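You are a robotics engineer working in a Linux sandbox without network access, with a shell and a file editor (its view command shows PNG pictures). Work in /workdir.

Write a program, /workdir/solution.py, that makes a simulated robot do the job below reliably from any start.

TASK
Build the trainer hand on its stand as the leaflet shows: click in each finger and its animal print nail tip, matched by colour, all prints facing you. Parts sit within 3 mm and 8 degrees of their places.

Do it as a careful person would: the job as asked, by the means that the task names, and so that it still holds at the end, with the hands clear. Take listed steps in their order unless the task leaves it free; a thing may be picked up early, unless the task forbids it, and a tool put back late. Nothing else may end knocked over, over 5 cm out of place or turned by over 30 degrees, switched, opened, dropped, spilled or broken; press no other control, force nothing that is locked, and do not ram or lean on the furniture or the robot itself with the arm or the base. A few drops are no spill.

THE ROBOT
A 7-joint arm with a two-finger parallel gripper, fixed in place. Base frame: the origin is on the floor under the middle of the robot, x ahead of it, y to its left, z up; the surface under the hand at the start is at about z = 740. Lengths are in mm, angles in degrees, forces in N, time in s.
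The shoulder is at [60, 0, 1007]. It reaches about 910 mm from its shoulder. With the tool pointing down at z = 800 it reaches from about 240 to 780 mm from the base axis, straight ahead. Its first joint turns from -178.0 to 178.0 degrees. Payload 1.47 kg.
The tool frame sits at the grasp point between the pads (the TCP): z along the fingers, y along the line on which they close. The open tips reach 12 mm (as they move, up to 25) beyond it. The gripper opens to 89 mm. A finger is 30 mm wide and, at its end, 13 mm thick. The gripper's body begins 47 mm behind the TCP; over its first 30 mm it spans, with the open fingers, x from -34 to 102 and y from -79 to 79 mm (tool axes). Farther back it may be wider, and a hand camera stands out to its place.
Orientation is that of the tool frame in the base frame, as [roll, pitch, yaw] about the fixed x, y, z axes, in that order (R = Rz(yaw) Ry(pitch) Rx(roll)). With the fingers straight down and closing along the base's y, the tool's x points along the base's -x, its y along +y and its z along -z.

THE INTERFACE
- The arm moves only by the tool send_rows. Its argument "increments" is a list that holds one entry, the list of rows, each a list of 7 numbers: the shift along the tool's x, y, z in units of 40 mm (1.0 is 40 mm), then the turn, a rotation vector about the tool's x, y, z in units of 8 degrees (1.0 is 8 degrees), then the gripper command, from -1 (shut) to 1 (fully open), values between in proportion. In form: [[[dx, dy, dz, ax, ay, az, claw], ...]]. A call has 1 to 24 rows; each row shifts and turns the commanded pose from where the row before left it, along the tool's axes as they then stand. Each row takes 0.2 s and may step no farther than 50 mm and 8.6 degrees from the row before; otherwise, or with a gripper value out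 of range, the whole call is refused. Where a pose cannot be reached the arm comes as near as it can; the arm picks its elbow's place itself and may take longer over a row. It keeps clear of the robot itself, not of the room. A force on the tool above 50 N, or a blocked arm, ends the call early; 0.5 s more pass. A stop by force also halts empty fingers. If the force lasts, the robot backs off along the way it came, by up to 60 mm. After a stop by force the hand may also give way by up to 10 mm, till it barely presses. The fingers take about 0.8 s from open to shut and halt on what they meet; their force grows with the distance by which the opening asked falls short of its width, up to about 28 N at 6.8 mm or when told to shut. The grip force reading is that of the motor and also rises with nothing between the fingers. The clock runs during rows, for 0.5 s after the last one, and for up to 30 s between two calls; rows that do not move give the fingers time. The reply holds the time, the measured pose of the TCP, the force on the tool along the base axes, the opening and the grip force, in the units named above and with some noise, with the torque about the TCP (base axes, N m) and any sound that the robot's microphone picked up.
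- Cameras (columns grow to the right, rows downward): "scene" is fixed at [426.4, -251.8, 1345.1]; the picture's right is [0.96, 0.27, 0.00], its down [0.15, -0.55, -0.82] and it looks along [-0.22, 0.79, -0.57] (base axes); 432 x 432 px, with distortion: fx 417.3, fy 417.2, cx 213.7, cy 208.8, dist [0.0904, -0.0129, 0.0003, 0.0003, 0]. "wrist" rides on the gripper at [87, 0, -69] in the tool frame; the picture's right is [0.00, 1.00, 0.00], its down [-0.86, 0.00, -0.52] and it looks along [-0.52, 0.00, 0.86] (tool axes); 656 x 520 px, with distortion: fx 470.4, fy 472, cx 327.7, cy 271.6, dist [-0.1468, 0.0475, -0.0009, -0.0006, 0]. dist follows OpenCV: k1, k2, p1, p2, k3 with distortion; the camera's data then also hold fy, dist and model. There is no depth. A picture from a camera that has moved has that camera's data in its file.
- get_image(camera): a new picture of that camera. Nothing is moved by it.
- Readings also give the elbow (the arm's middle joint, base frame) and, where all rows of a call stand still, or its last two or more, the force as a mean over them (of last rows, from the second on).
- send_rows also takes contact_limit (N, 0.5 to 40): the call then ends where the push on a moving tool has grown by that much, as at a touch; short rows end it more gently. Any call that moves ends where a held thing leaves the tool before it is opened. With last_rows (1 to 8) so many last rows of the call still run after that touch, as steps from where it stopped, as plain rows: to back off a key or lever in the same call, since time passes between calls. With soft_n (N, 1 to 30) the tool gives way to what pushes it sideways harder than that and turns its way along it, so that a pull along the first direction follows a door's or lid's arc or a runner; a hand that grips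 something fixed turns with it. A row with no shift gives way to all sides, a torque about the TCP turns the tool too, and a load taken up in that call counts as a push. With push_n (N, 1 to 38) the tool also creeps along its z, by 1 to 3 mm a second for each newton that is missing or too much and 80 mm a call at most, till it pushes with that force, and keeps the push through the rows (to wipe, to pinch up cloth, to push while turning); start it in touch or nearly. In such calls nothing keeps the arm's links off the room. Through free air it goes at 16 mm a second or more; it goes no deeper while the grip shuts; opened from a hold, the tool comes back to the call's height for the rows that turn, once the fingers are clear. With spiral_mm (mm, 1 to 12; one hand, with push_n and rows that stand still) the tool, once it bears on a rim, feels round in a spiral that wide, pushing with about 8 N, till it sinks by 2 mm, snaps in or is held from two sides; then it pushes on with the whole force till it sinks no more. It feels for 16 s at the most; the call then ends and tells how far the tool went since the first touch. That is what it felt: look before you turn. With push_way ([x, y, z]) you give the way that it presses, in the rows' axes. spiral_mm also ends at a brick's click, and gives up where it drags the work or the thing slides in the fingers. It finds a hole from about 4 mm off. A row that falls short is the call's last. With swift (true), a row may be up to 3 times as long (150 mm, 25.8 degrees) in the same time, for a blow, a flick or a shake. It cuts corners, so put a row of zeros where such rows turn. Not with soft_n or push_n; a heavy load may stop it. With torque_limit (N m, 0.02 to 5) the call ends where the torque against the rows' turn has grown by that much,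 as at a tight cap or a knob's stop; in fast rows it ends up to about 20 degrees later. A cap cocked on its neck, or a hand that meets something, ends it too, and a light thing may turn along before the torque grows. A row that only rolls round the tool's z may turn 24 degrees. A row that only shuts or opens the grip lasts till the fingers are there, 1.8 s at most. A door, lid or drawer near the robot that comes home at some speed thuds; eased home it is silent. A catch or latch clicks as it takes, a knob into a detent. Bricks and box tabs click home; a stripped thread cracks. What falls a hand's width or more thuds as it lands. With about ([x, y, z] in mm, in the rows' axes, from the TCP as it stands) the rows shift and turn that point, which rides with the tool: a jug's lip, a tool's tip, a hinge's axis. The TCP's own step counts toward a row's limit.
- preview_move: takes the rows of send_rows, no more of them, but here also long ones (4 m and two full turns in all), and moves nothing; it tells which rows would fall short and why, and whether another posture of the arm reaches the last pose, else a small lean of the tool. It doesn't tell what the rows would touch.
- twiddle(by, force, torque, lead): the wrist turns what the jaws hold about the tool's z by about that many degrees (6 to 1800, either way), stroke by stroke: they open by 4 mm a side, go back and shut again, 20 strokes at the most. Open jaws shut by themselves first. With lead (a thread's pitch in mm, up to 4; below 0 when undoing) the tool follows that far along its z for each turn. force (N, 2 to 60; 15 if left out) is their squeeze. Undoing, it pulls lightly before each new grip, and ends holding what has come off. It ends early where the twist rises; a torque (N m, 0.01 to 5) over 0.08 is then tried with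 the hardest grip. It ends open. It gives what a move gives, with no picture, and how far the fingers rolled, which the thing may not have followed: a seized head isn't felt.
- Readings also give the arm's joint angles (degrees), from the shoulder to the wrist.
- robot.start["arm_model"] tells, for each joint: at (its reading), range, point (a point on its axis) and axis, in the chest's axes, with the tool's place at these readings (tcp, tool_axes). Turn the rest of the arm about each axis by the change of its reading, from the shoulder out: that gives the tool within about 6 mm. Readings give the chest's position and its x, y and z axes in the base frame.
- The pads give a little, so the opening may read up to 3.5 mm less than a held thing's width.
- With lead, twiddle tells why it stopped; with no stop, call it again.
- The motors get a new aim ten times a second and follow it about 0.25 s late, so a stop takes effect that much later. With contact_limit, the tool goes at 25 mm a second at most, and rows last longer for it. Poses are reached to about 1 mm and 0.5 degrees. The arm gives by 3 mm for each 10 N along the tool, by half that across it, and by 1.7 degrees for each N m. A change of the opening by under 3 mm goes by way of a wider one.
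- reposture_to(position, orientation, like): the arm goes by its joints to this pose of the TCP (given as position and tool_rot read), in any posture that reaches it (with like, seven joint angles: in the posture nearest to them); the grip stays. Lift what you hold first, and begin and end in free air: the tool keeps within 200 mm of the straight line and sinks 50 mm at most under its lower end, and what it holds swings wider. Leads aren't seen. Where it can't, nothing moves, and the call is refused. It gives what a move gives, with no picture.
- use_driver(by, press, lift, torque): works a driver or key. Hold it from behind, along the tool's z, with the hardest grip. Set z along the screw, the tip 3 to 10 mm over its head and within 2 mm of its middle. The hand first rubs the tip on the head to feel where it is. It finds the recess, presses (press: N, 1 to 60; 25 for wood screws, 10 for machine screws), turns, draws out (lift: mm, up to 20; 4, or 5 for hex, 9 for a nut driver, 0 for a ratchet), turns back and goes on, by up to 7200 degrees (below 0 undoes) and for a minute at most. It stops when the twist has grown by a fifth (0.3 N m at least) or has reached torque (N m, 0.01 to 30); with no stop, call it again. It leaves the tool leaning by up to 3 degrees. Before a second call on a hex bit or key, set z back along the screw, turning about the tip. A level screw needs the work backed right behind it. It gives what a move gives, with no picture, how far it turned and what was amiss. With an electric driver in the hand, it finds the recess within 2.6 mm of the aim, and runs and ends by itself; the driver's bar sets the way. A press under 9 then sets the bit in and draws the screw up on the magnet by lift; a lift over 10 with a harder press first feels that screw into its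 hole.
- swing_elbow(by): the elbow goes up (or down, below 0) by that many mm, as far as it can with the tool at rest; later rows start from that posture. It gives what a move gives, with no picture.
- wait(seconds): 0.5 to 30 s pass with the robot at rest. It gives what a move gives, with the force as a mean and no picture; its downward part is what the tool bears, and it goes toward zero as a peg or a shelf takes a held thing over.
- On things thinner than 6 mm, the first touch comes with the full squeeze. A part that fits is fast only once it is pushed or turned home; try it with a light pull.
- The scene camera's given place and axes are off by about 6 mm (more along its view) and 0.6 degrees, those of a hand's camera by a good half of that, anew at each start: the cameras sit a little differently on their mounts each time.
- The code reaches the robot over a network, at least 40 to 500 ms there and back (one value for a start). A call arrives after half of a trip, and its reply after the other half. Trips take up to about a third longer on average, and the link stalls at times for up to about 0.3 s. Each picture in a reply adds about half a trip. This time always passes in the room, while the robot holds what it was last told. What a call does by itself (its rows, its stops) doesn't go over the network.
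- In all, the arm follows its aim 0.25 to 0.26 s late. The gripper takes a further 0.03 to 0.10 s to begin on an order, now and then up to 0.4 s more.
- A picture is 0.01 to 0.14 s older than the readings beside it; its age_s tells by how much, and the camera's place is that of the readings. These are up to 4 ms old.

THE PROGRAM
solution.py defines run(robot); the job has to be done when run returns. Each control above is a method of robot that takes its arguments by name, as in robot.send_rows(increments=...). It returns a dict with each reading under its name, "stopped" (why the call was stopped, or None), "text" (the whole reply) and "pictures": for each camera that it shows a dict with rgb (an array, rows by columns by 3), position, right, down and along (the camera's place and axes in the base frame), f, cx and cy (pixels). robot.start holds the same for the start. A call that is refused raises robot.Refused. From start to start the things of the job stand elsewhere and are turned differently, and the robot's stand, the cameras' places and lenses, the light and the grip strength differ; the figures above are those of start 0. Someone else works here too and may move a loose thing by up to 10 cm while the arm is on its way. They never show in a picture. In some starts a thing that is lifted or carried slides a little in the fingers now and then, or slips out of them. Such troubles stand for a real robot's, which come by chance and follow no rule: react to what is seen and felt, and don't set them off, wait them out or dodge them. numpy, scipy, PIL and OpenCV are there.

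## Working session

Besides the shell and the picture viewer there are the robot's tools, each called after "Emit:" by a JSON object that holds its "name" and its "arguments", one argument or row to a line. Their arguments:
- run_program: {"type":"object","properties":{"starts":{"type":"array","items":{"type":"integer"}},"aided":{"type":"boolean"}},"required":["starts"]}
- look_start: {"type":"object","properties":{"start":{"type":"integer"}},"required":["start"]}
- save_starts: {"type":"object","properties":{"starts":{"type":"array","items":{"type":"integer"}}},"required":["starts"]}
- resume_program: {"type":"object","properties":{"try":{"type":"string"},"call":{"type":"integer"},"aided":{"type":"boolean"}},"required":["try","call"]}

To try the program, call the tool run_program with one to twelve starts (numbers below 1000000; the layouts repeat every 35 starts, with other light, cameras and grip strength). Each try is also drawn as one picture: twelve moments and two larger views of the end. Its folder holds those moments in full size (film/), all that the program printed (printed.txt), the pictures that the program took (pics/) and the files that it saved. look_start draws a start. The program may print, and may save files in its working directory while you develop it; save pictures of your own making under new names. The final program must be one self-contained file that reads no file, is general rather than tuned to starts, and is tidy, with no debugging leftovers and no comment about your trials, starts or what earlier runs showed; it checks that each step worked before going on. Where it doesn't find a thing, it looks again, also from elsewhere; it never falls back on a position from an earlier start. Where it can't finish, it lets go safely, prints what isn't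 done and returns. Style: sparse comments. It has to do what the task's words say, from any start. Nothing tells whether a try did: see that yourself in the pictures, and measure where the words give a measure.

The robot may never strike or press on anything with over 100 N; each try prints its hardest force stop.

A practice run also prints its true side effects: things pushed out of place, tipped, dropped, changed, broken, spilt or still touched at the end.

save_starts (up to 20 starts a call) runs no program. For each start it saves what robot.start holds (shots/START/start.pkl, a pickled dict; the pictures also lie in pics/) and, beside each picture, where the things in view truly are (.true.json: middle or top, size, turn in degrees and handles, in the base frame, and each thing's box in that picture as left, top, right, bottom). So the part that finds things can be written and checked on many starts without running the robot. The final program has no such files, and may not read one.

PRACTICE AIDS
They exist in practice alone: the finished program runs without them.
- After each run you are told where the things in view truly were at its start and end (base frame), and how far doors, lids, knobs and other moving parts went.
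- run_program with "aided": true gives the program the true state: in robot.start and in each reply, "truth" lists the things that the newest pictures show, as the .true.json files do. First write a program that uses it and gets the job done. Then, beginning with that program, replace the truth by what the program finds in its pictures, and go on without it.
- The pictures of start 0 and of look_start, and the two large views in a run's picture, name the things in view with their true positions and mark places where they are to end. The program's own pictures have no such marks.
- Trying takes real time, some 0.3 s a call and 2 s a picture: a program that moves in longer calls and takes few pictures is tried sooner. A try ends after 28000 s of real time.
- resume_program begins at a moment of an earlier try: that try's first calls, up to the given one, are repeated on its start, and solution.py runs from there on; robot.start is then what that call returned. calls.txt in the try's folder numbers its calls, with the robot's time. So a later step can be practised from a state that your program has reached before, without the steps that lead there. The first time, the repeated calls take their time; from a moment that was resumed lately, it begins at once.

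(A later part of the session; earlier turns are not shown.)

```bash
cd /workdir; mkdir -p dev; cat > dev/layouts.py <<'E'
import json,pickle,numpy as np,cv2
def truth(s):
    T={}
    for c in('scene','wrist'):
        for t in json.load(open(f'/workdir/shots/{s}/pics/000_{c}.true.json'))['things']: T[t['name']]=t
    return T
if __name__=='__main__':
  for s in range(38):
    T=truth(s)
    def f(n):
        if n not in T: return '%-22s'%'?'
        t=T[n]; return '%-22s'%('%d,%d,%d y%d t%d'%(*t['centre'],t['yaw'],t['tilt']))
    print(s,' '.join(k+':'+f(n) for k,n in [('S','hand stand'),('P','trainer palm'),('N','snake nail tip'),('L','trainer hand leaflet'),('H','finger holder')]))
    print('     ',' '.join(k+':'+f(n) for k,n in [('th','trainer thumb'),('in','trainer index finger'),('mi','trainer middle finger'),('ri','trainer ring finger'),('li','trainer little finger')]))
E
python3 dev/layouts.py
```

```text
0 S:167,460,761 y116 t0    P:74,641,802 y92 t0      N:360,268,771 y-69 t0    L:?                      H:288,614,750 y-45 t0   
      th:270,367,750 y159 t95   in:423,571,750 y-68 t92   mi:257,645,789 y-45 t0    ri:351,551,786 y-45 t0    li:242,559,749 y-121 t91 
1 S:246,430,761 y-45 t0    P:105,552,802 y-65 t0    N:422,262,771 y-85 t0    L:434,711,873 y-46 t0    H:330,612,750 y-45 t0   
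      th:138,389,750 y142 t95   in:337,477,750 y-53 t92   mi:299,643,789 y-45 t0    ri:393,549,786 y-45 t0    li:294,509,749 y48 t95   
2 S:279,500,761 y-132 t0   P:221,689,802 y-83 t0    N:458,363,771 y-46 t0    L:?                      H:?                     
      th:511,513,750 y-124 t95  in:352,593,750 y-39 t92   mi:363,680,789 y-45 t0    ri:457,586,786 y-45 t0    li:480,695,749 y122 t91  
3 S:332,391,761 y-121 t0   P:232,564,802 y-54 t0    N:438,181,771 y-34 t0    L:?                      H:395,508,750 y-45 t0   
      th:563,357,750 y66 t95    in:533,493,750 y-45 t92   mi:363,539,789 y-45 t0    ri:457,445,786 y-45 t0    li:452,577,749 y-86 t91  
4 S:267,500,761 y68 t0     P:154,615,802 y8 t0      N:456,361,771 y-56 t0    L:?                      H:?                     
      th:306,768,750 y44 t95    in:447,622,750 y-152 t92  mi:277,677,789 y-42 t0    ri:376,587,786 y-42 t0    li:343,703,748 y7 t100   
5 S:331,274,761 y-47 t0    P:291,417,802 y35 t0     N:450,148,771 y-47 t0    L:?                      H:371,570,750 y-57 t0   
      th:201,352,750 y84 t95    in:394,535,785 y-57 t0    mi:346,607,789 y-57 t0    ri:419,496,786 y-57 t0    li:411,572,749 y17 t91   
6 S:249,513,761 y126 t0    P:131,650,802 y116 t0    N:393,323,771 y-67 t0    L:?                      H:?                     
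      th:319,575,753 y103 t68   in:390,660,750 y-153 t92  mi:292,681,789 y-45 t0    ri:387,586,786 y-45 t0    li:327,646,778 y-45 t0   
7 S:358,376,761 y24 t0     P:143,541,802 y91 t0     N:495,210,771 y-14 t0    L:?                      H:?                     
      th:262,571,750 y-169 t95  in:522,467,750 y-139 t92  mi:363,539,789 y-45 t0    ri:457,445,786 y-45 t0    li:378,650,749 y135 t91  
8 S:295,373,761 y-46 t0    P:229,489,802 y46 t0     N:501,333,771 y-62 t0    L:?                      H:?                     
      th:145,376,750 y156 t95   in:344,466,750 y61 t92    mi:328,574,789 y-45 t0    ri:422,480,786 y-45 t0    li:444,559,749 y-87 t91  
9 S:218,399,761 y131 t0    P:119,570,802 y-30 t0    N:366,227,771 y-60 t0    L:591,627,873 y-44 t0    H:326,463,750 y-38 t0   
      th:235,655,750 y31 t95    in:374,483,750 y-136 t92  mi:291,490,789 y-38 t0    ri:396,408,786 y-38 t0    li:305,627,749 y174 t91  
10 S:277,368,761 y0 t0      P:89,532,802 y-71 t0     N:449,203,771 y-45 t0    L:?                      H:374,541,750 y-41 t0   
      th:537,384,750 y145 t95   in:426,591,750 y-142 t92  mi:341,570,789 y-41 t0    ri:441,483,786 y-41 t0    li:209,453,748 y130 t100 
11 S:280,440,761 y23 t0     P:240,648,802 y37 t0     N:478,323,771 y-61 t0    L:?                      H:?                     
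      th:134,491,749 y-34 t100  in:422,485,750 y-142 t92  mi:412,605,789 y-34 t0    ri:522,530,786 y-34 t0    li:323,572,749 y-130 t91 
12 S:259,314,761 y117 t0    P:154,624,802 y-103 t0   N:506,268,771 y-35 t0    L:?                      H:359,472,750 y-45 t0   
      th:188,447,749 y-40 t100  in:442,498,750 y-178 t92  mi:328,504,789 y-45 t0    ri:422,410,786 y-45 t0    li:386,364,749 y-140 t91 
13 S:235,319,761 y-64 t0    P:192,493,802 y139 t0    N:388,214,771 y-58 t0    L:?                      H:324,508,750 y-45 t0   
      th:122,381,750 y40 t95    in:286,435,750 y130 t92   mi:292,539,789 y-45 t0    ri:387,445,786 y-45 t0    li:320,584,749 y-133 t91 
14 S:330,402,761 y-53 t0    P:190,564,802 y114 t0    N:493,249,771 y-57 t0    L:?                      H:460,568,750 y-51 t0   
      th:283,593,750 y-69 t95   in:487,536,785 y-51 t0    mi:432,603,789 y-51 t0    ri:516,500,786 y-51 t0    li:340,548,749 y-81 t91  
15 S:323,464,761 y44 t0     P:161,623,802 y-175 t0   N:528,496,771 y-34 t0    L:?                      H:?                     
      th:213,759,749 y-161 t100 in:337,724,750 y-138 t92  mi:298,646,789 y-43 t0    ri:395,555,786 y-43 t0    li:446,719,749 y-118 t95 
16 S:317,491,761 y-41 t0    P:440,312,802 y13 t0     N:567,333,771 y-46 t0    L:?                      H:430,614,750 y-45 t0   
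      th:414,554,750 y-161 t95  in:306,662,750 y65 t92    mi:399,645,789 y-45 t0    ri:493,551,786 y-45 t0    li:364,589,749 y-4 t91   
17 S:198,376,761 y43 t0     P:21,620,802 y-42 t0     N:303,236,771 y-69 t0    L:?                      H:?                     
      th:31,435,750 y-78 t95    in:284,455,750 y61 t92    mi:257,574,789 y-45 t0    ri:351,480,786 y-45 t0    li:302,601,749 y-151 t91 
18 S:402,421,761 y-54 t0    P:?                      N:594,306,771 y-19 t0    L:?                      H:474,537,750 y-54 t0   
      th:305,602,749 y141 t100  in:543,590,750 y-155 t92  mi:448,572,789 y-54 t0    ri:526,465,786 y-54 t0    li:368,663,749 y14 t91   
19 S:310,378,761 y48 t0     P:142,609,802 y-36 t0    N:532,345,771 y-15 t0    L:?                      H:359,543,750 y-45 t0   
      th:177,438,749 y-148 t100 in:245,488,750 y50 t92    mi:328,574,789 y-45 t0    ri:422,480,786 y-45 t0    li:465,521,749 y-148 t91 
20 S:377,373,761 y-40 t0    P:289,312,802 y131 t0    N:487,188,771 y-51 t0    L:?                      H:?                     
      th:567,378,750 y-125 t95  in:545,532,750 y-170 t92  mi:434,539,789 y-45 t0    ri:528,445,786 y-45 t0    li:427,448,748 y28 t100  
21 S:275,435,761 y54 t0     P:73,676,802 y-144 t0    N:482,319,771 y-37 t0    L:?                      H:?                     
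      th:197,599,750 y32 t95    in:379,692,750 y-116 t92  mi:328,645,789 y-45 t0    ri:422,551,786 y-45 t0    li:321,553,748 y-13 t100 
22 S:276,376,761 y-55 t0    P:220,637,802 y27 t0     N:526,305,771 y-50 t0    L:?                      H:395,508,750 y-45 t0   
      th:403,277,749 y-137 t100 in:338,459,750 y-144 t92  mi:363,539,789 y-45 t0    ri:457,445,786 y-45 t0    li:394,381,749 y14 t94   
23 S:390,389,761 y48 t0     P:283,487,802 y-41 t0    N:560,241,771 y-34 t0    L:?                      H:?                     
      th:384,744,750 y-156 t95  in:589,594,750 y46 t92    mi:462,554,789 y-43 t0    ri:559,463,786 y-43 t0    li:496,653,749 y157 t91  
24 S:400,319,761 y22 t0     P:305,590,802 y-3 t0     N:617,298,771 y-27 t0    L:?                      H:501,543,750 y-45 t0   
      th:646,476,749 y156 t100  in:513,626,750 y51 t92    mi:469,574,789 y-45 t0    ri:563,480,786 y-45 t0    li:425,485,749 y-176 t91 
25 S:311,385,761 y-114 t0   P:?                      N:549,253,771 y-17 t0    L:?                      H:?                     
      th:574,371,750 y21 t95    in:501,591,750 y48 t92    mi:399,574,789 y-45 t0    ri:493,480,786 y-45 t0    li:382,505,749 y-173 t91 
26 S:186,395,761 y-42 t0    P:76,488,802 y-93 t0     N:346,415,771 y-47 t0    L:?                      H:?                     
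      th:381,536,750 y-64 t95   in:211,513,750 y-136 t92  mi:164,662,789 y-47 t0    ri:256,565,786 y-47 t0    li:344,608,749 y74 t91   
27 S:366,353,761 y-102 t0   P:245,538,802 y-36 t0    N:509,218,771 y-41 t0    L:?                      H:?                     
      th:372,621,750 y-161 t95  in:568,421,750 y-131 t92  mi:399,504,789 y-45 t0    ri:493,410,786 y-45 t0    li:475,544,749 y62 t91   
28 S:277,459,761 y149 t0    P:?                      N:504,297,771 y-7 t0     L:?                      H:359,543,750 y-45 t0   
      th:473,508,750 y23 t95    in:455,549,749 y-80 t97   mi:328,574,789 y-45 t0    ri:422,480,786 y-45 t0    li:397,605,749 y138 t91  
29 S:332,462,761 y-49 t0    P:207,621,802 y-36 t0    N:523,320,771 y-32 t0    L:?                      H:430,614,750 y-45 t0   
      th:392,337,749 y-124 t100 in:436,519,750 y-92 t92   mi:399,645,789 y-45 t0    ri:493,551,786 y-45 t0    li:433,696,749 y-12 t91  
30 S:147,392,761 y-55 t0    P:150,723,802 y-74 t0    N:326,267,771 y-49 t0    L:?                      H:?                     
      th:122,541,749 y111 t100  in:286,445,750 y-8 t92    mi:302,621,789 y-61 t0    ri:367,505,786 y-61 t0    li:227,525,749 y-13 t91  
31 S:120,399,761 y-176 t0   P:149,600,802 y58 t0     N:271,219,771 y-48 t0    L:?                      H:?                     
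      th:210,495,750 y52 t95    in:391,551,750 y-122 t92  mi:312,584,789 y-54 t0    ri:390,477,786 y-54 t0    li:292,390,749 y39 t91   
32 S:352,423,761 y-90 t0    P:210,550,802 y-119 t0   N:514,231,771 y-48 t0    L:?                      H:465,578,750 y-45 t0   
      th:579,433,749 y159 t100  in:499,680,750 y133 t92   mi:434,610,789 y-45 t0    ri:528,516,786 y-45 t0    li:444,508,748 y33 t100  
33 S:159,426,761 y-164 t0   P:383,612,802 y-60 t0    N:375,272,771 y-39 t0    L:?                      H:?                     
      th:117,572,750 y31 t95    in:329,414,750 y46 t92    mi:201,611,789 y-46 t0    ri:293,516,786 y-46 t0    li:364,477,749 y20 t91   
34 S:322,418,761 y-40 t0    P:149,481,802 y-43 t0    N:533,327,771 y-26 t0    L:?                      H:?                     
      th:389,690,750 y-55 t95   in:524,624,750 y47 t92    mi:345,607,789 y-43 t0    ri:443,517,786 y-43 t0    li:380,574,778 y-43 t0   
35 S:167,460,761 y116 t0    P:74,641,802 y92 t0      N:360,268,771 y-69 t0    L:?                      H:?                     
      th:270,367,750 y159 t95   in:423,571,750 y-68 t92   mi:257,645,789 y-45 t0    ri:351,551,786 y-45 t0    li:242,559,749 y-121 t91 
36 S:246,430,761 y-45 t0    P:105,552,802 y-65 t0    N:422,262,771 y-85 t0    L:?                      H:?                     
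      th:138,389,750 y142 t95   in:337,477,750 y-53 t92   mi:299,643,789 y-45 t0    ri:393,549,786 y-45 t0    li:294,509,749 y48 t95   
37 S:279,500,761 y-132 t0   P:221,689,802 y-83 t0    N:458,363,771 y-46 t0    L:?                      H:?                     
      th:511,513,750 y-124 t95  in:352,593,750 y-39 t92   mi:363,681,789 y-45 t0    ri:457,586,786 y-45 t0    li:480,695,749 y122 t91  
```

```bash
cd /workdir; cat > dev/base.py <<'E'
import numpy as np, cv2, pickle, os, time
from scipy.spatial.transform import Rotation as Rot
def unit(v):
    v=np.asarray(v,float); return v/np.linalg.norm(v)
def rz(d): return Rot.from_euler('z',d,degrees=True).as_matrix()
def rot(axis,d): return Rot.from_rotvec(unit(axis)*np.radians(d)).as_matrix()
CAM_P=np.array([87.,0,-69]); 
CAM_R=np.array([[0,1,0],[-0.857,0,-0.515],[-0.515,0,0.857]]).T
class Arm:
    def __init__(s,robot):
        s.r=robot; s.take(robot.start); s.grip=1.0; s.log=[]
    def take(s,rep):
        s.last=rep; s.p=np.array(rep['position'],float); s.R=Rot.from_euler('xyz',rep['tool_rot'],degrees=True).as_matrix(); return rep
    def rows(s,p0,R0,p,R,grip,step=45,astep=8):
        rv=Rot.from_matrix(R0.T@R).as_rotvec()
        n=max(1,int(np.ceil(max(np.linalg.norm(p-p0)/step,np.degrees(np.linalg.norm(rv))/astep))))
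        out=[];Rc=R0
        for i in range(n):
            out.append([*(Rc.T@(p-p0)/n/40),*(np.degrees(rv)/n/8),grip]); Rc=Rc@Rot.from_rotvec(rv/n).as_matrix()
        return [[float(x) for x in r] for r in out]
    def go(s,p,R=None,grip=None,step=45,astep=8,**kw):
        if grip is not None: s.grip=grip
        R=s.R if R is None else R
        rows=s.rows(s.p,s.R,np.array(p,float),R,s.grip,step,astep)
        for i in range(0,len(rows),24):
            rep=s.take(s.r.send_rows(increments=[rows[i:i+24]],**kw))
            if rep['stopped']: print('STOP',rep['stopped']); break
        return rep
    def pic(s,cam='wrist'):
        rep=s.r.get_image(camera=cam); s.log.append(rep); return rep['pictures'][cam]
def campose(target,az,el,dist):
    """tool pose so that the camera looks at target with heading az, el degrees down"""
    a=np.array([np.cos(np.radians(az))*np.cos(np.radians(el)),np.sin(np.radians(az))*np.cos(np.radians(el)),-np.sin(np.radians(el))])
    right=np.array([-np.sin(np.radians(az)),np.cos(np.radians(az)),0])
    Rc=np.stack([right,np.cross(a,right),a],1)
    R=Rot.from_matrix(Rc@CAM_R.T).as_matrix()
    return np.array(target)-a*dist-R@CAM_P,R
E
cat dev/base.py > solution.py; cat >> solution.py <<'E'
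def run(robot):
    print(os.getcwd(),os.listdir('.'), os.path.exists('/workdir/dev/base.py'), os.cpu_count())
    print([a for a in dir(robot) if not a.startswith('_')])
    A=Arm(robot)
    L=np.array([434,711,873.]); u=np.array([np.cos(np.radians(-46)),np.sin(np.radians(-46)),0]); n=np.array([-u[1],u[0],0])
    up=n*0.57+np.array([0,0,0.82])
    A.go(A.p+[0,0,80])
    for t,el,d in [(L,40,380),(L-u*130+up*40,40,220),(L+up*40,40,220),(L+u*130+up*40,40,220),(L+u*130-up*80,50,220),(L-up*80,50,220),(L-u*130-up*80,50,220)]:
        p,R=campose(t,44,el,d)
        t0=time.time()
        rep=A.go(p,R)
        print(time.time()-t0,p.round(1),rep['text'],list(rep.keys()),list(rep['pictures'].keys()))
        t0=time.time()
        A.pic()
        print(time.time()-t0,A.log[-1]['text'],A.log[-1].keys())
    pickle.dump(A.log,open('log.pkl','wb'))
E
```

```text
(no output)
```

Emit:
{"name": "run_program", "arguments": {
  "starts": [1],
  "aided": true
}}

```text
start 1: the program ran to its end; ended at 17 s after 15 calls; force stops 0; side effects: none; picture: runs/004_start1/film.png
truly, at the start (base frame, mm): hand stand middle [246.0, 430.0, 761.0], turned -45.0 degrees; trainer palm middle [105.0, 552.0, 802.0], turned -65.0 degrees; trainer thumb middle [138.0, 389.0, 750.0], turned 142.0 degrees; leopard nail tip middle [425.0, 227.0, 771.0], turned -85.0 degrees; trainer index finger middle [337.0, 477.0, 750.0], turned -53.0 degrees; zebra nail tip middle [416.0, 332.0, 771.0], turned -85.0 degrees; trainer middle finger middle [299.0, 643.0, 789.0], turned -45.0 degrees; tiger nail tip middle [428.0, 192.0, 771.0], turned -85.0 degrees; trainer ring finger middle [393.0, 549.0, 786.0], turned -45.0 degrees; snake nail tip middle [422.0, 262.0, 771.0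], turned -85.0 degrees; trainer little finger middle [294.0, 509.0, 749.0], turned 48.0 degrees; cheetah nail tip middle [419.0, 297.0, 771.0], turned -85.0 degrees; finger holder middle [330.0, 612.0, 750.0], turned -45.0 degrees; trainer hand leaflet middle [434.0, 711.0, 873.0], turned -46.0 degrees
truly, at the end (base frame, mm): hand stand middle [246.0, 430.0, 761.0], turned -45.0 degrees; trainer thumb middle [138.0, 389.0, 750.0], turned 142.0 degrees; leopard nail tip middle [425.0, 227.0, 771.0], turned -85.0 degrees; trainer index finger middle [337.0, 477.0, 750.0], turned -53.0 degrees; zebra nail tip middle [416.0, 332.0, 771.0], turned -85.0 degrees; trainer middle finger middle [299.0, 643.0, 789.0], turned -45.0 degrees; tiger nail tip middle [428.0, 192.0, 771.0], turned -85.0 degrees; trainer ring finger middle [393.0, 549.0, 786.0], turned -45.0 degrees; snake nail tip middle [422.0, 262.0, 771.0], turned -85.0 degrees; trainer little finger middle [294.0, 509.0, 749.0], turned 48.0 degrees; cheetah nail tip middle [419.0, 297.0, 771.0], turned -85.0 degrees; trainer hand leaflet middle [434.0, 711.0, 873.0], turned -46.0 degrees; finger holder middle [330.0, 612.0, 750.0], turned -45.0 degrees
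arm can: row 1 (row 1: joint 4 at its end (1 is at the shoulder); short by 31.0 mm and 2.0 degrees)
joints allow a turn about the tool's z of: [340.0, 0.0]
chest position: [-0.2, 0.2, 1006.9]
chest axes: [[1.0, 0.0, 0.0], [0.0, 1.0, 0.0], [0.0, 0.0, 1.0]] ['stopped', 'text', 'clock', 'position', 'tool_rot', 'force', 'moment', 'opening', 'gripper_force', 'joint angles', 'elbow', 'out of reach, approached as far as the arm can', "joints allow a turn about the tool's z of", 'chest position', 'chest axes', 'truth', 'pictures'] []
1.550213098526001 taken dict_keys(['stopped', 'text', 'taken', 'truth', 'pictures'])
1.4065229892730713 [369.  648.3 921.4] clock: 13.8
position: [449.2, 626.1, 992.4]
tool_rot: [-179.6, 16.0, -136.0]
force: [0.4, -0.1, -0.2]
moment: [-0.03, -0.04, -0.02]
opening: 89.0
gripper_force: 0.1
joint angles: [59.3, 75.3, -5.4, -3.3, 0.9, 92.6, -165.1]
elbow: [215.3, 252.0, 1033.6]
out of reach, approached as far as the arm can: row 1 (row 1: joint 4 at its end (1 is at the shoulder); short by 25.0 mm and 1.0 degrees)
joints allow a turn about the tool's z of: [340.0, -10.0]
chest position: [-0.2, 0.2, 1006.9]
chest axes: [[1.0, 0.0, 0.0], [0.0, 1.0, 0.0], [0.0, 0.0, 1.0]] ['stopped', 'text', 'clock', 'position', 'tool_rot', 'force', 'moment', 'opening', 'gripper_force', 'joint angles', 'elbow', 'out of reach, approached as far as the arm can', "joints allow a turn about the tool's z of", 'chest position', 'chest axes', 'truth', 'pictures'] []
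1.4091801643371582 taken dict_keys(['stopped', 'text', 'taken', 'truth', 'pictures'])
1.235565423965454 [278.7 741.8 921.4] clock: 16.0
position: [355.5, 686.6, 955.5]
tool_rot: [180.0, 12.5, -136.1]
force: [0.3, -0.8, -0.2]
moment: [0.02, 0.01, 0.03]
opening: 89.0
gripper_force: 0.1
joint angles: [69.9, 60.7, -5.9, 29.6, 0.2, 78.3, -156.4]
elbow: [162.2, 262.6, 1104.6]
out of reach, approached as far as the arm can: row 3 (row 3: the arm is stretched; short by 11.0 mm and 1.0 degrees)
joints allow a turn about the tool's z of: [340.0, -20.0]
chest position: [-0.2, 0.2, 1006.9]
chest axes: [[1.0, 0.0001, 0.0], [-0.0001, 1.0, 0.0], [0.0, 0.0, 1.0]] ['stopped', 'text', 'clock', 'position', 'tool_rot', 'force', 'moment', 'opening', 'gripper_force', 'joint angles', 'elbow', 'out of reach, approached as far as the arm can', "joints allow a turn about the tool's z of", 'chest position', 'chest axes', 'truth', 'pictures'] []
1.3587281703948975 taken dict_keys(['stopped', 'text', 'taken', 'truth', 'pictures'])
```

```bash
cd /workdir; ls -R runs/004_start1; cat runs/004_start1/calls.txt; head -60 runs/004_start1/printed.txt
```

```text
runs/004_start1:
calls.txt
film
film.png
log.pkl
pics
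printed.txt
solution.py

runs/004_start1/film:
00_0s.png
01_0s.png
02_6s.png
03_6s.png
04_6s.png
05_6s.png
06_12s.png
07_12s.png
08_12s.png
09_12s.png
10_17s.png
11_17s.png

runs/004_start1/pics:
000_scene.json
000_scene.png
000_wrist.json
000_wrist.png
003_wrist.json
003_wrist.png
006_wrist.json
006_wrist.png
008_wrist.json
008_wrist.png
010_wrist.json
010_wrist.png
013_wrist.json
013_wrist.png
015_wrist.json
015_wrist.png
017_wrist.json
017_wrist.png
1 1.2 s send_rows
2 3.3 s send_rows
3 3.6 s get_image
4 5.8 s send_rows
5 6.2 s get_image
6 8.0 s send_rows
7 8.3 s get_image
8 9.9 s send_rows
9 10.3 s get_image
10 11.5 s send_rows
11 11.8 s get_image
12 13.8 s send_rows
13 14.2 s get_image
14 16.0 s send_rows
15 16.3 s get_image
/workdir/runs/004_start1 ['.link', 'solution.py', 'printed.txt', 'pics'] True 2
['Refused', 'start']
1.1467487812042236 [ 299.9  581.5 1080.3] clock: 3.3
position: [298.3, 581.3, 1080.2]
tool_rot: [179.9, 18.7, -135.9]
force: [0.6, -0.1, -1.0]
moment: [-0.04, -0.02, -0.01]
opening: 89.0
gripper_force: 0.1
joint angles: [72.7, 16.5, -2.8, 83.1, -8.1, 63.8, -151.5]
elbow: [101.8, 124.6, 1273.8]
joints allow a turn about the tool's z of: [360.0, -20.0]
chest position: [-0.3, 0.2, 1006.9]
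chest axes: [[1.0, 0.0, 0.0001], [0.0, 1.0, 0.0], [-0.0001, 0.0, 1.0]] ['stopped', 'text', 'clock', 'position', 'tool_rot', 'force', 'moment', 'opening', 'gripper_force', 'joint angles', 'elbow', "joints allow a turn about the tool's z of", 'chest position', 'chest axes', 'truth', 'pictures'] []
1.4658803939819336 taken dict_keys(['stopped', 'text', 'taken', 'truth', 'pictures'])
1.4372801780700684 [ 314.2  776.  1010.3] clock: 5.8
position: [310.5, 703.4, 1035.6]
tool_rot: [-179.8, 19.2, -136.1]
force: [-0.1, -0.8, -0.1]
moment: [0.01, 0.02, 0.03]
opening: 89.0
gripper_force: 0.0
joint angles: [73.6, 58.6, -0.9, 22.0, -8.7, 82.7, -150.8]
elbow: [138.1, 268.8, 1113.9]
out of reach, approached as far as the arm can: row 4 (row 4: the arm is stretched; short by 37.0 mm and 0.0 degrees)
joints allow a turn about the tool's z of: [330.0, -20.0]
chest position: [-0.2, 0.2, 1006.9]
chest axes: [[1.0, 0.0, 0.0], [0.0, 1.0, 0.0], [0.0, 0.0, 1.0]] ['stopped', 'text', 'clock', 'position', 'tool_rot', 'force', 'moment', 'opening', 'gripper_force', 'joint angles', 'elbow', 'out of reach, approached as far as the arm can', "joints allow a turn about the tool's z of", 'chest position', 'chest axes', 'truth', 'pictures'] []
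1.6421668529510498 taken dict_keys(['stopped', 'text', 'taken', 'truth', 'pictures'])
1.0235435962677002 [ 404.5  682.5 1010.3] clock: 8.0
position: [402.2, 679.3, 1010.0]
tool_rot: [179.9, 19.0, -135.8]
force: [1.2, 0.1, 0.1]
moment: [0.01, -0.02, 0.02]
opening: 89.0
gripper_force: 0.0
joint angles: [65.3, 60.7, -0.2, 22.8, -6.6, 78.7, -158.7]
elbow: [181.1, 256.0, 1106.2]
joints allow a turn about the tool's z of: [0.0, 0.0]
chest position: [-0.2, 0.2, 1006.9]
chest axes: [[1.0, -0.0001, 0.0], [0.0001, 1.0, 0.0], [0.0, 0.0, 1.0]] ['stopped', 'text', 'clock', 'position', 'tool_rot', 'force', 'moment', 'opening', 'gripper_force', 'joint angles', 'elbow', "joints allow a turn about the tool's z of", 'chest position', 'chest axes', 'truth', 'pictures'] []
1.2918171882629395 taken dict_keys(['stopped', 'text', 'taken', 'truth', 'pictures'])
0.8651275634765625 [ 494.8  589.  1010.3] clock: 9.9
position: [465.8, 622.1, 1011.1]
tool_rot: [-180.0, 18.7, -136.0]
force: [0.7, 0.7, -0.6]
moment: [-0.02, 0.05, -0.02]
opening: 89.0
gripper_force: 0.0
joint angles: [58.0, 74.5, -5.3, -3.9, 0.9, 91.3, -166.4]
elbow: [219.8, 249.8, 1037.3]
out of reach, approached as far as the arm can: row 3 (row 3: joint 4 at its end (1 is at the shoulder); short by 43.0 mm and 0.0 degrees)
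joints allow a turn about the tool's z of: [340.0, 0.0]
chest position: [-0.2, 0.2, 1006.9]
chest axes: [[1.0, -0.0001, 0.0], [0.0001, 1.0, 0.0], [0.0, 0.0, 1.0]] ['stopped', 'text', 'clock', 'position', 'tool_rot', 'force', 'moment', 'opening', 'gripper_force', 'joint angles', 'elbow', 'out of reach, approached as far as the arm can', "joints allow a turn about the tool's z of", 'chest position', 'chest axes', 'truth', 'pictures'] []
1.3282530307769775 taken dict_keys(['stopped', 'text', 'taken', 'truth', 'pictures'])
0.7083215713500977 [459.4 554.8 921.4] clock: 11.5
position: [466.3, 619.9, 1007.1]
tool_rot: [-179.7, 18.1, -136.0]
force: [0.6, -0.8, 0.0]
```

View /workdir/runs/004_start1/film.png

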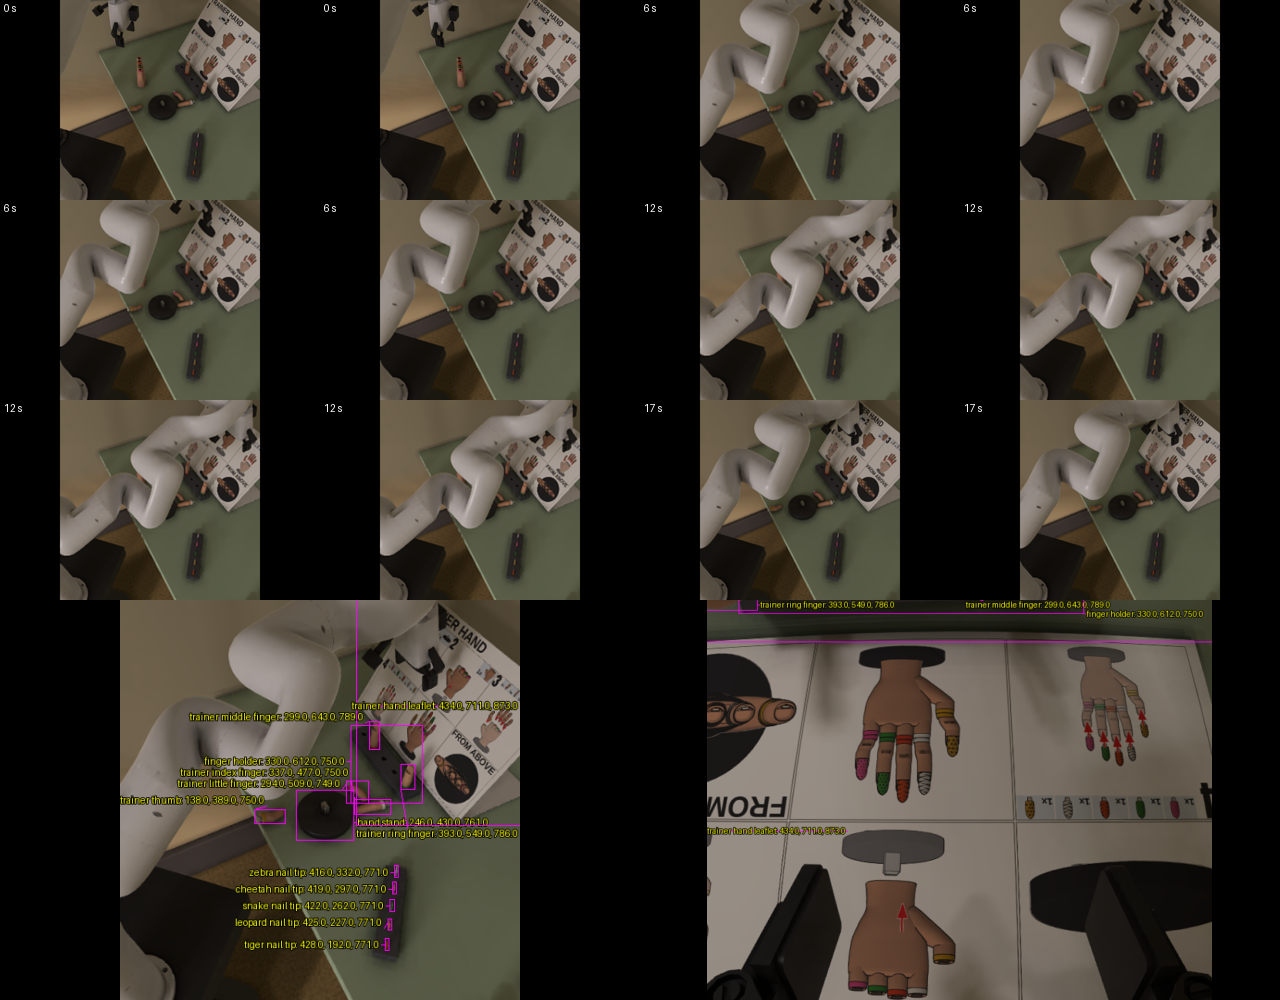

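```bash
cd /workdir; python3 - <<'E'
import cv2,numpy as np
ims=[cv2.imread(f'runs/004_start1/pics/{n}_wrist.png')[::-1,::-1] for n in('003','006','008','010','015','017')]
M=np.vstack([np.hstack(ims[:3]),np.hstack(ims[3:])])
cv2.imwrite('/tmp/a.png',np.clip(M*1.5,0,255).astype(np.uint8))
cv2.imwrite('/tmp/b.png',cv2.resize(np.clip(ims[5]*1.6,0,255).astype(np.uint8),None,fx=2.4,fy=2.4,interpolation=cv2.INTER_CUBIC))
E
```

```text
(no output)
```

View /tmp/a.png

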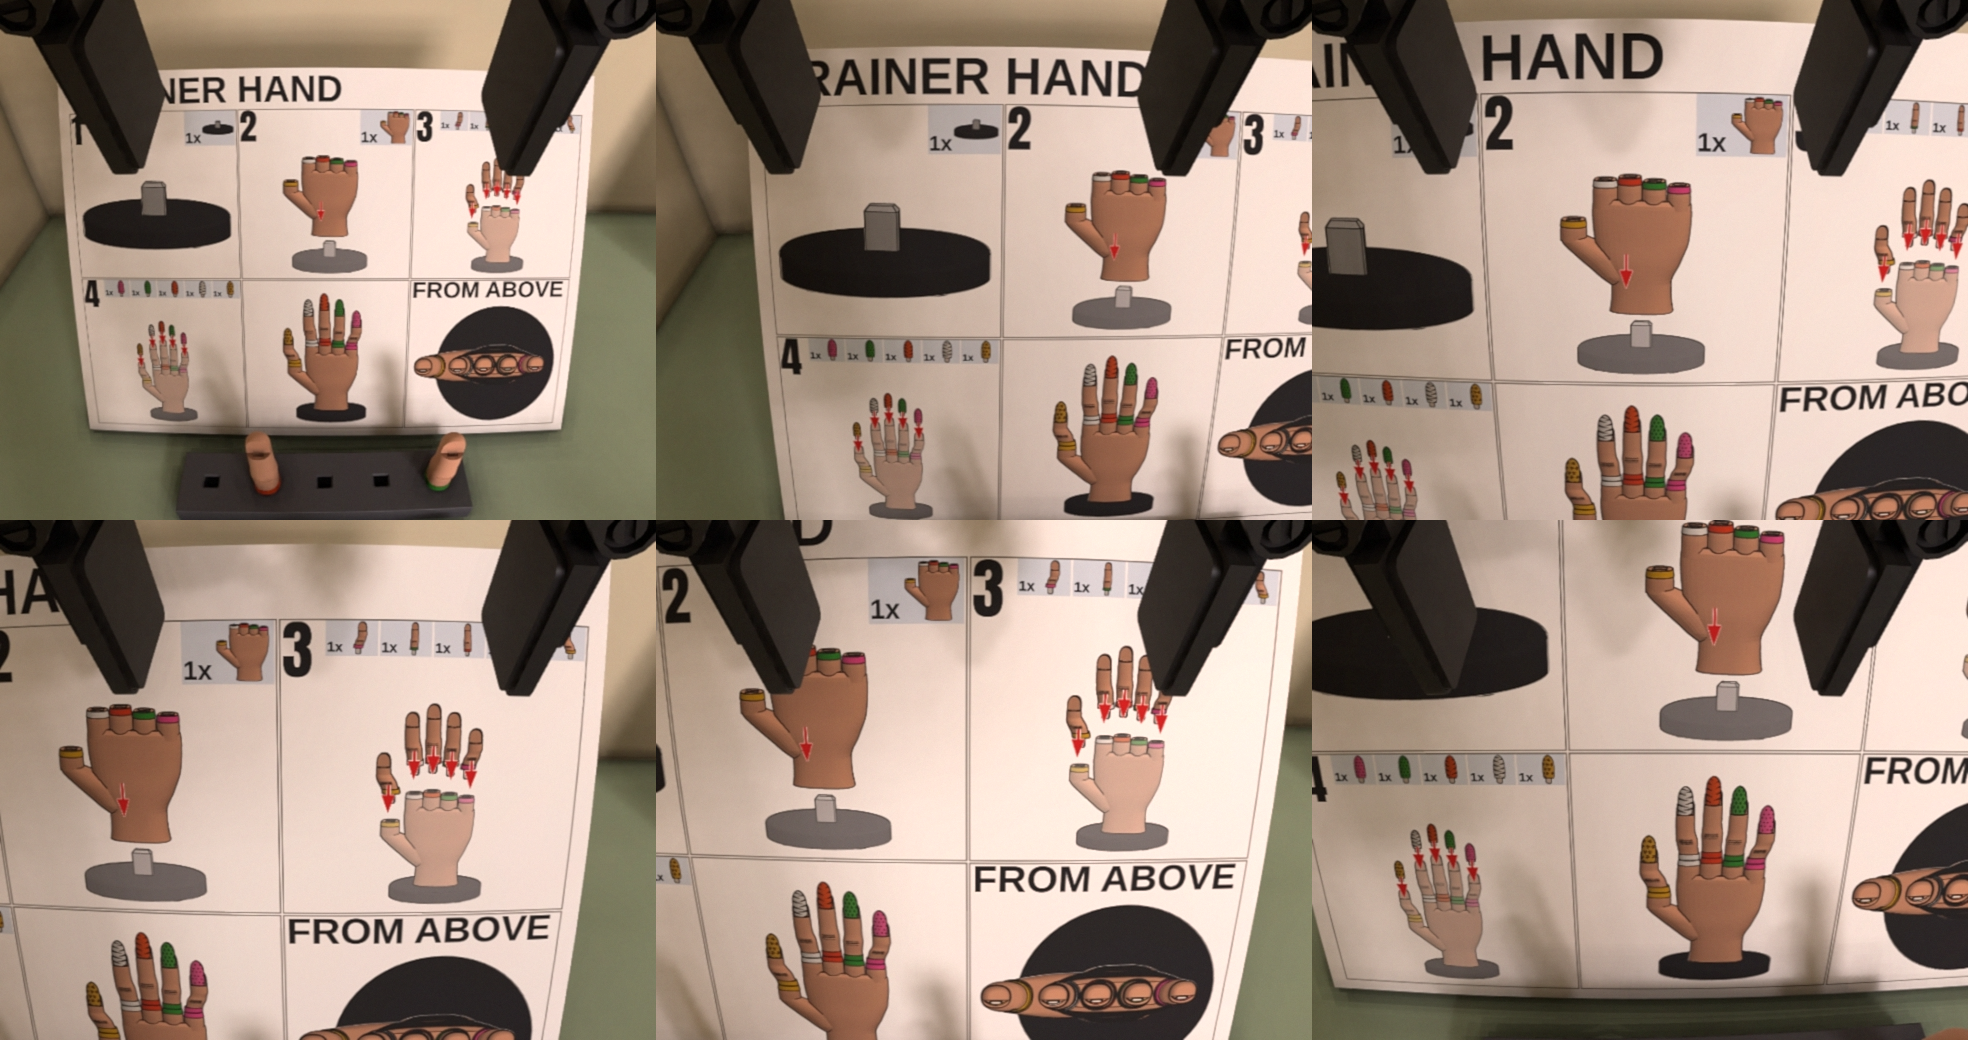

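View /tmp/b.png

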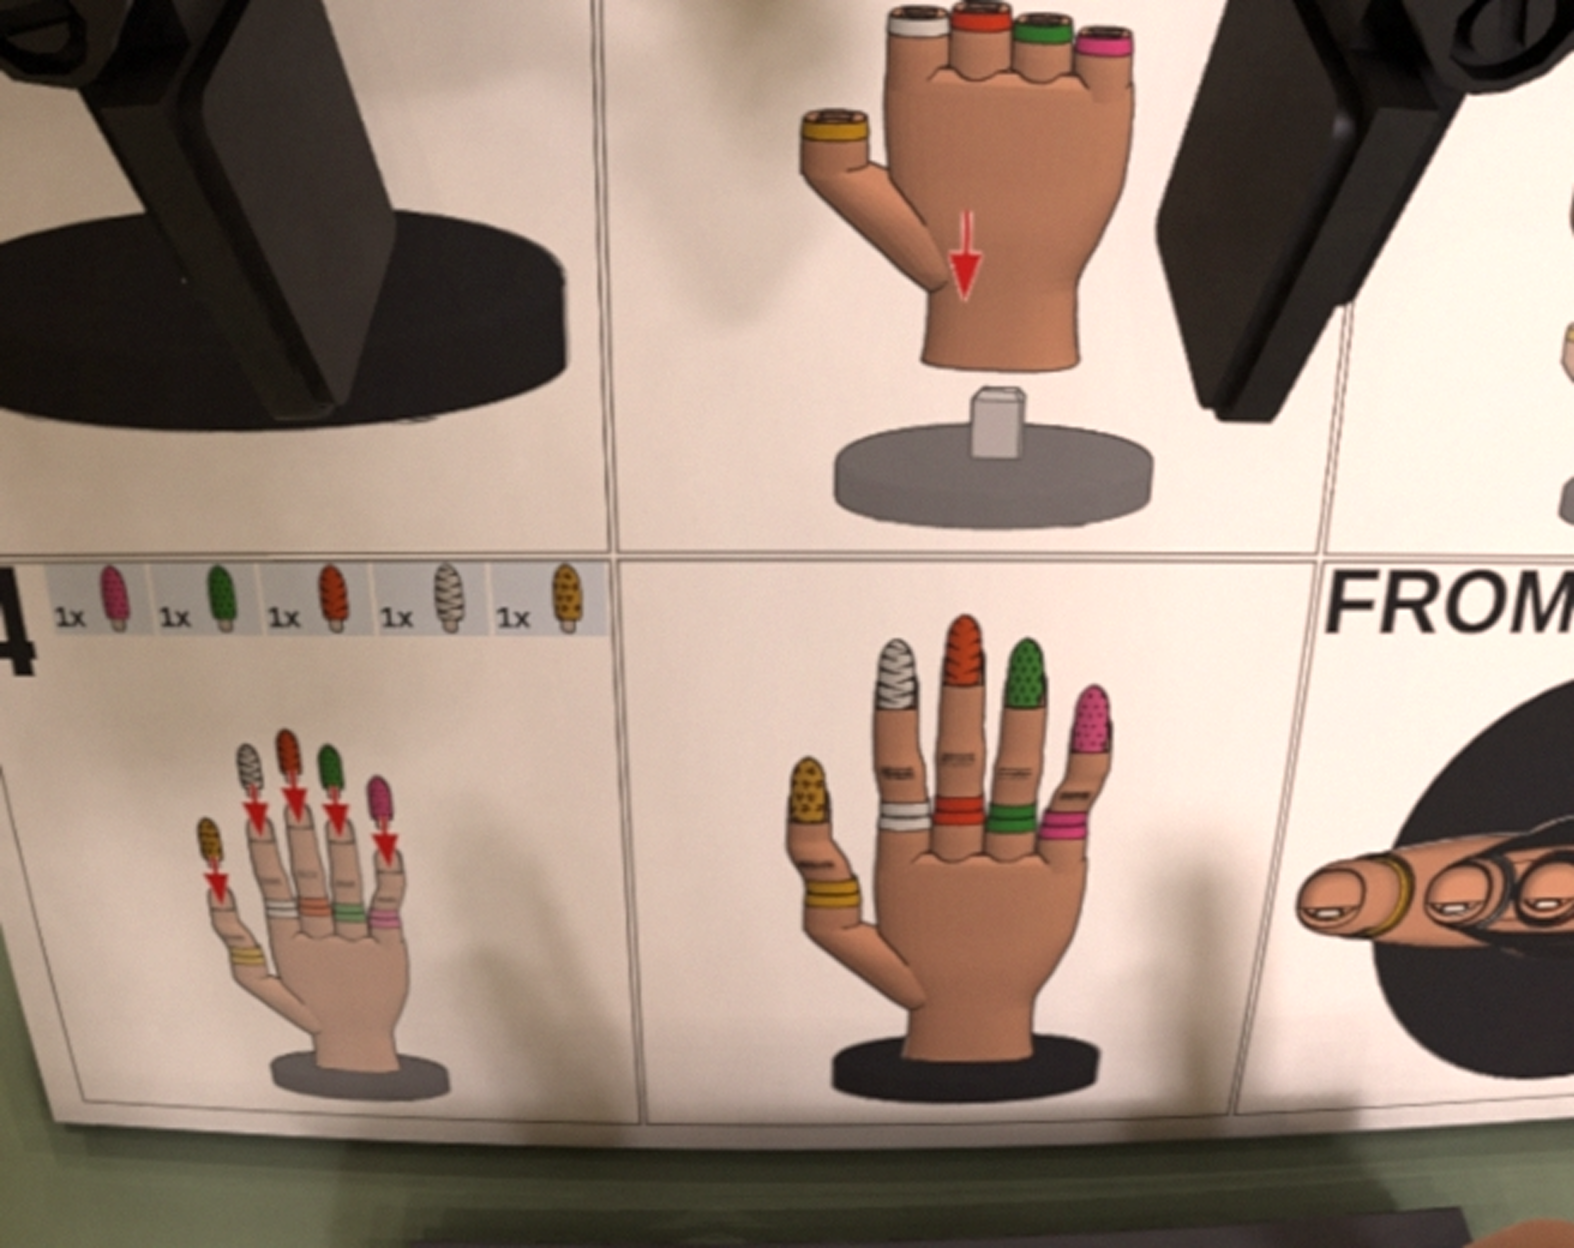

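```bash
cd /workdir; cat >> dev/base.py <<'E'

class Kin:
    def __init__(s,start):
        m=start['arm_model']; s.q0=np.radians(m['at']); s.lim=np.radians(m['range'])
        c=np.array(start['chest position']); 
        s.pt=np.array(m['point'])+c; s.ax=np.array([unit(a) for a in m['axis']])
        s.p0=np.array(m['tcp'])+c; s.R0=Rot.from_matrix(np.array(m['tool_axes']).T).as_matrix()
    def fk(s,q):
        R=np.eye(3);t=np.zeros(3);P=[];A=[]
        Rs=Rot.from_rotvec(s.ax*(q-s.q0)[:,None]).as_matrix()
        for i in range(7):
            P.append(R@s.pt[i]+t);A.append(R@s.ax[i])
            t=t+R@(s.pt[i]-Rs[i]@s.pt[i]);R=R@Rs[i]
        return R@s.p0+t,R@s.R0,np.array(P),np.array(A)
    def ik(s,p,R,q,it=60):
        q=np.array(q,float)
        for i in range(it):
            pc,Rc,P,A=s.fk(q)
            e=np.r_[(p-pc)/300,Rot.from_matrix(R@Rc.T).as_rotvec()]
            if np.linalg.norm(e)<1e-4: return q
            J=np.vstack([np.cross(A,pc-P).T/300,A.T])
            d=J.T@np.linalg.solve(J@J.T+1e-4*np.eye(6),e)
            q=q+d*min(1,0.4/np.abs(d).max())
            lo=s.lim[:,0]+0.05;lo[3]=np.radians(26)
            q=np.clip(q,lo,s.lim[:,1]-0.05)
        return None
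E
cat > solution.py <<'E'
import sys; sys.path.insert(0,'/workdir/dev')
from base import *
def run(robot):
    A=Arm(robot); K=Kin(robot.start)
    T={t['name']:t for t in robot.start['truth']} if isinstance(robot.start['truth'],list) else robot.start['truth']
    print(robot.start['truth'])
    A.go(A.p+[0,0,30])
    views=[]
    S=np.array([246,430,772.]);P=np.array([105,552,830.]);N=np.array([422,262,775.]);F=np.array([393,549,795.])
    for az in (45,0,-45,90,135): views.append((S,az,59,150))
    for az in (25,-20,-65,70,115): views.append((P,az,50,190))
    for az in (25,-65): views.append((P+[0,0,25],az,85,150))
    for az in (5,-40,-85,50,95,185): views.append((N,az,50,125))
    for az in (45,0,-45,90,135): views.append((F,az,45,135))
    for t,az,el,d in views:
        p,R=campose(t,az,el,d)
        q=np.radians(A.last['joint angles'])
        ok=False
        for q7 in (0,2,-2):
            qq=K.ik(p,R,np.array([np.arctan2(p[1],p[0]-60),0.4,0,1.5,0,1.2,q7]))
            if qq is not None and (not ok or abs(qq[6]-q[6])<abs(best[6]-q[6])): best=qq;ok=True
        print(t,az,el,p.round(),np.degrees(best).round() if ok else None)
        if not ok: continue
        A.go([A.p[0],A.p[1],max(A.p[2],950)])
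        try:
            A.take(robot.reposture_to(position=[float(p[0]),float(p[1]),950.],orientation=[float(x) for x in Rot.from_matrix(R).as_euler('xyz',degrees=True)],like=[float(x) for x in np.degrees(best)]))
        except robot.Refused as e:
            print('refused',e); continue
        rep=A.go(p,R)
        print('   ',rep['clock'],(A.p-p).round(2),rep['joint angles'],(K.fk(np.radians(rep['joint angles']))[0]-A.p).round(1))
        A.pic(); A.log[-1]['pose']=(A.p,A.R); A.log[-1]['opening']=rep['opening']
    pickle.dump(A.log,open('log.pkl','wb'))
E
```

```text
(no output)
```

Emit:
{"name": "run_program", "arguments": {
  "starts": [1],
  "aided": true
}}

```text
start 1: the program ran to its end; ended at 151 s after 93 calls; force stops 0; side effects: none; picture: runs/005_start1/film.png
truly, at the start (base frame, mm): hand stand middle [246.0, 430.0, 761.0], turned -45.0 degrees; trainer palm middle [105.0, 552.0, 802.0], turned -65.0 degrees; trainer thumb middle [138.0, 389.0, 750.0], turned 142.0 degrees; leopard nail tip middle [425.0, 227.0, 771.0], turned -85.0 degrees; trainer index finger middle [337.0, 477.0, 750.0], turned -53.0 degrees; zebra nail tip middle [416.0, 332.0, 771.0], turned -85.0 degrees; trainer middle finger middle [299.0, 643.0, 789.0], turned -45.0 degrees; tiger nail tip middle [428.0, 192.0, 771.0], turned -85.0 degrees; trainer ring finger middle [393.0, 549.0, 786.0], turned -45.0 degrees; snake nail tip middle [422.0, 262.0, 771.0], turned -85.0 degrees; trainer little finger middle [294.0, 509.0, 749.0], turned 48.0 degrees; cheetah nail tip middle [419.0, 297.0, 771.0], turned -85.0 degrees; finger holder middle [330.0, 612.0, 750.0], turned -45.0 degrees; trainer hand leaflet middle [434.0, 711.0, 873.0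], turned -46.0 degrees
truly, at the end (base frame, mm): hand stand middle [246.0, 430.0, 761.0], turned -45.0 degrees; trainer palm middle [105.0, 552.0, 802.0], turned -65.0 degrees; leopard nail tip middle [425.0, 227.0, 771.0], turned -85.0 degrees; trainer index finger middle [337.0, 477.0, 750.0], turned -53.0 degrees; zebra nail tip middle [416.0, 332.0, 771.0], turned -85.0 degrees; trainer middle finger middle [299.0, 643.0, 789.0], turned -45.0 degrees; tiger nail tip middle [428.0, 192.0, 771.0], turned -85.0 degrees; trainer ring finger middle [393.0, 549.0, 786.0], turned -45.0 degrees; snake nail tip middle [422.0, 262.0, 771.0], turned -85.0 degrees; trainer little finger middle [294.0, 509.0, 749.0], turned 48.0 degrees; cheetah nail tip middle [419.0, 297.0, 771.0], turned -85.0 degrees; finger holder middle [330.0, 612.0, 750.0], turned -45.0 degrees; trainer hand leaflet middle [434.0, 711.0, 873.0], turned -46.0 degrees; tip holder middle [422.0, 262.0, 750.0], turned -85.0 degrees
 [  70.    9.   18.  117.   -7.   46. -158.]
    54.4 [1.69 0.58 1.7 ] [70.3, 8.5, 17.0, 117.0, -7.1, 46.4, -158.4] [0.3 0.4 0.4]
[105. 552. 830.] 115 50 [116. 529. 921.] [ 98.  10. -17. 116.  10.  48. 141.]
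    63.9 [-0.44 -0.27  0.7 ] [94.9, 9.3, -13.0, 115.8, 9.3, 47.9, 141.3] [-0.4 -0.3 -0.5]
[105. 552. 855.] 25 85 [137. 567. 904.] [  61.   38.   20.   76.    8.   83. -129.]
    73.0 [ 0.9  -0.24  0.33] [58.8, 39.0, 22.6, 75.7, 6.8, 83.6, -128.2] [-0.2 -0.1 -0.3]
[105. 552. 855.] -65 85 [120. 520. 904.] [ 84.   4.  -3. 131.  33.  27. -61.]
    78.5 [-1.04  1.1   0.03] [71.9, 3.9, 9.1, 130.9, 31.1, 26.9, -60.0] [-0.3  0.  -0.3]
[422. 262. 775.] 5 50 [438. 263. 816.] [  21.    9.   14.  137.  -15.   28. -137.]
    84.5 [ 1.89 -1.63  2.89] [38.6, 8.2, -3.0, 136.8, -9.0, 27.6, -141.7] [-0.4  0.  -0.3]
[422. 262. 775.] -40 50 [435. 251. 816.] [ 39.   9.  -3. 134. -14.  36. -92.]
    90.1 [-1.04 -0.08  2.59] [23.2, 9.3, 13.6, 133.5, -18.6, 36.9, -88.5] [-0.5  0.5  0.3]
[422. 262. 775.] -85 50 [423. 246. 816.] [ 44.  11.  -7. 130.  -9.  44. -51.]
    95.5 [-0.83  2.31  2.09] [21.8, 11.4, 15.7, 129.3, -14.9, 45.6, -46.7] [0.1 0.6 0.2]
[422. 262. 775.] 50 50 [433. 275. 816.] [ 53.   9. -17. 137.  11.  26. 158.]
    104.2 [-0.72 -1.64 -2.51] [31.4, 8.5, 4.3, 137.9, 4.0, 25.1, 162.3] [-0.1 -0.2  0.3]
[422. 262. 775.] 95 50 [421. 278. 816.] [ 34.   9.   1. 135.  14.  32. 109.]
    109.8 [-0.37 -0.51  2.79] [46.9, 8.7, -11.4, 135.0, 17.9, 33.0, 106.3] [-0.2  0.4  0.2]
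[422. 262. 775.] 185 50 [406. 261. 816.] [ 26.  12.  10. 128.   3.  48.  28.]
    116.1 [-1.89 -0.67 -0.41] [44.4, 11.8, -9.3, 128.5, 8.7, 48.1, 23.9] [-0.6  0.3 -0.5]
[393. 549. 795.] 45 45 [397. 553. 845.] [  40.   35.   23.   96.  -26.   40. -149.]
    124.0 [ 1.21  0.81 -0.55] [36.9, 36.4, 27.0, 95.3, -29.0, 40.8, -147.6] [-0.6  0.5 -0.4]
[393. 549. 795.] 0 45 [399. 549. 845.] [  64.   36.   -3.   89.  -14.   49. -110.]
    129.6 [-1.15 -0.6  -1.75] [72.9, 37.1, -14.0, 89.5, -5.6, 47.7, -114.3] [ 0.2 -0.2 -0.5]
[393. 549. 795.] -45 45 [397. 545. 845.] [ 68.  44.  -9.  73.  -8.  67. -69.]
    135.9 [0.21 0.59 0.75] [71.0, 45.0, -12.6, 73.0, -4.6, 66.9, -71.4] [-0.7  0.5 -0.3]
[393. 549. 795.] 90 45 [393. 555. 845.] [ 73.  35. -19.  94.  27.  43. 130.]
    144.7 [ 0.4  -1.45  0.65] [64.0, 33.6, -8.3, 94.9, 18.7, 41.1, 134.8] [-0.2  0.3  0.4]
[393. 549. 795.] 135 45 [389. 553. 845.] [51. 39.  5. 83. 13. 56. 93.]
    150.7 [-0.11  1.31  1.05] [42.9, 40.2, 16.5, 83.4, 3.9, 55.0, 98.1] [-0.2  0.1 -0.3]
```

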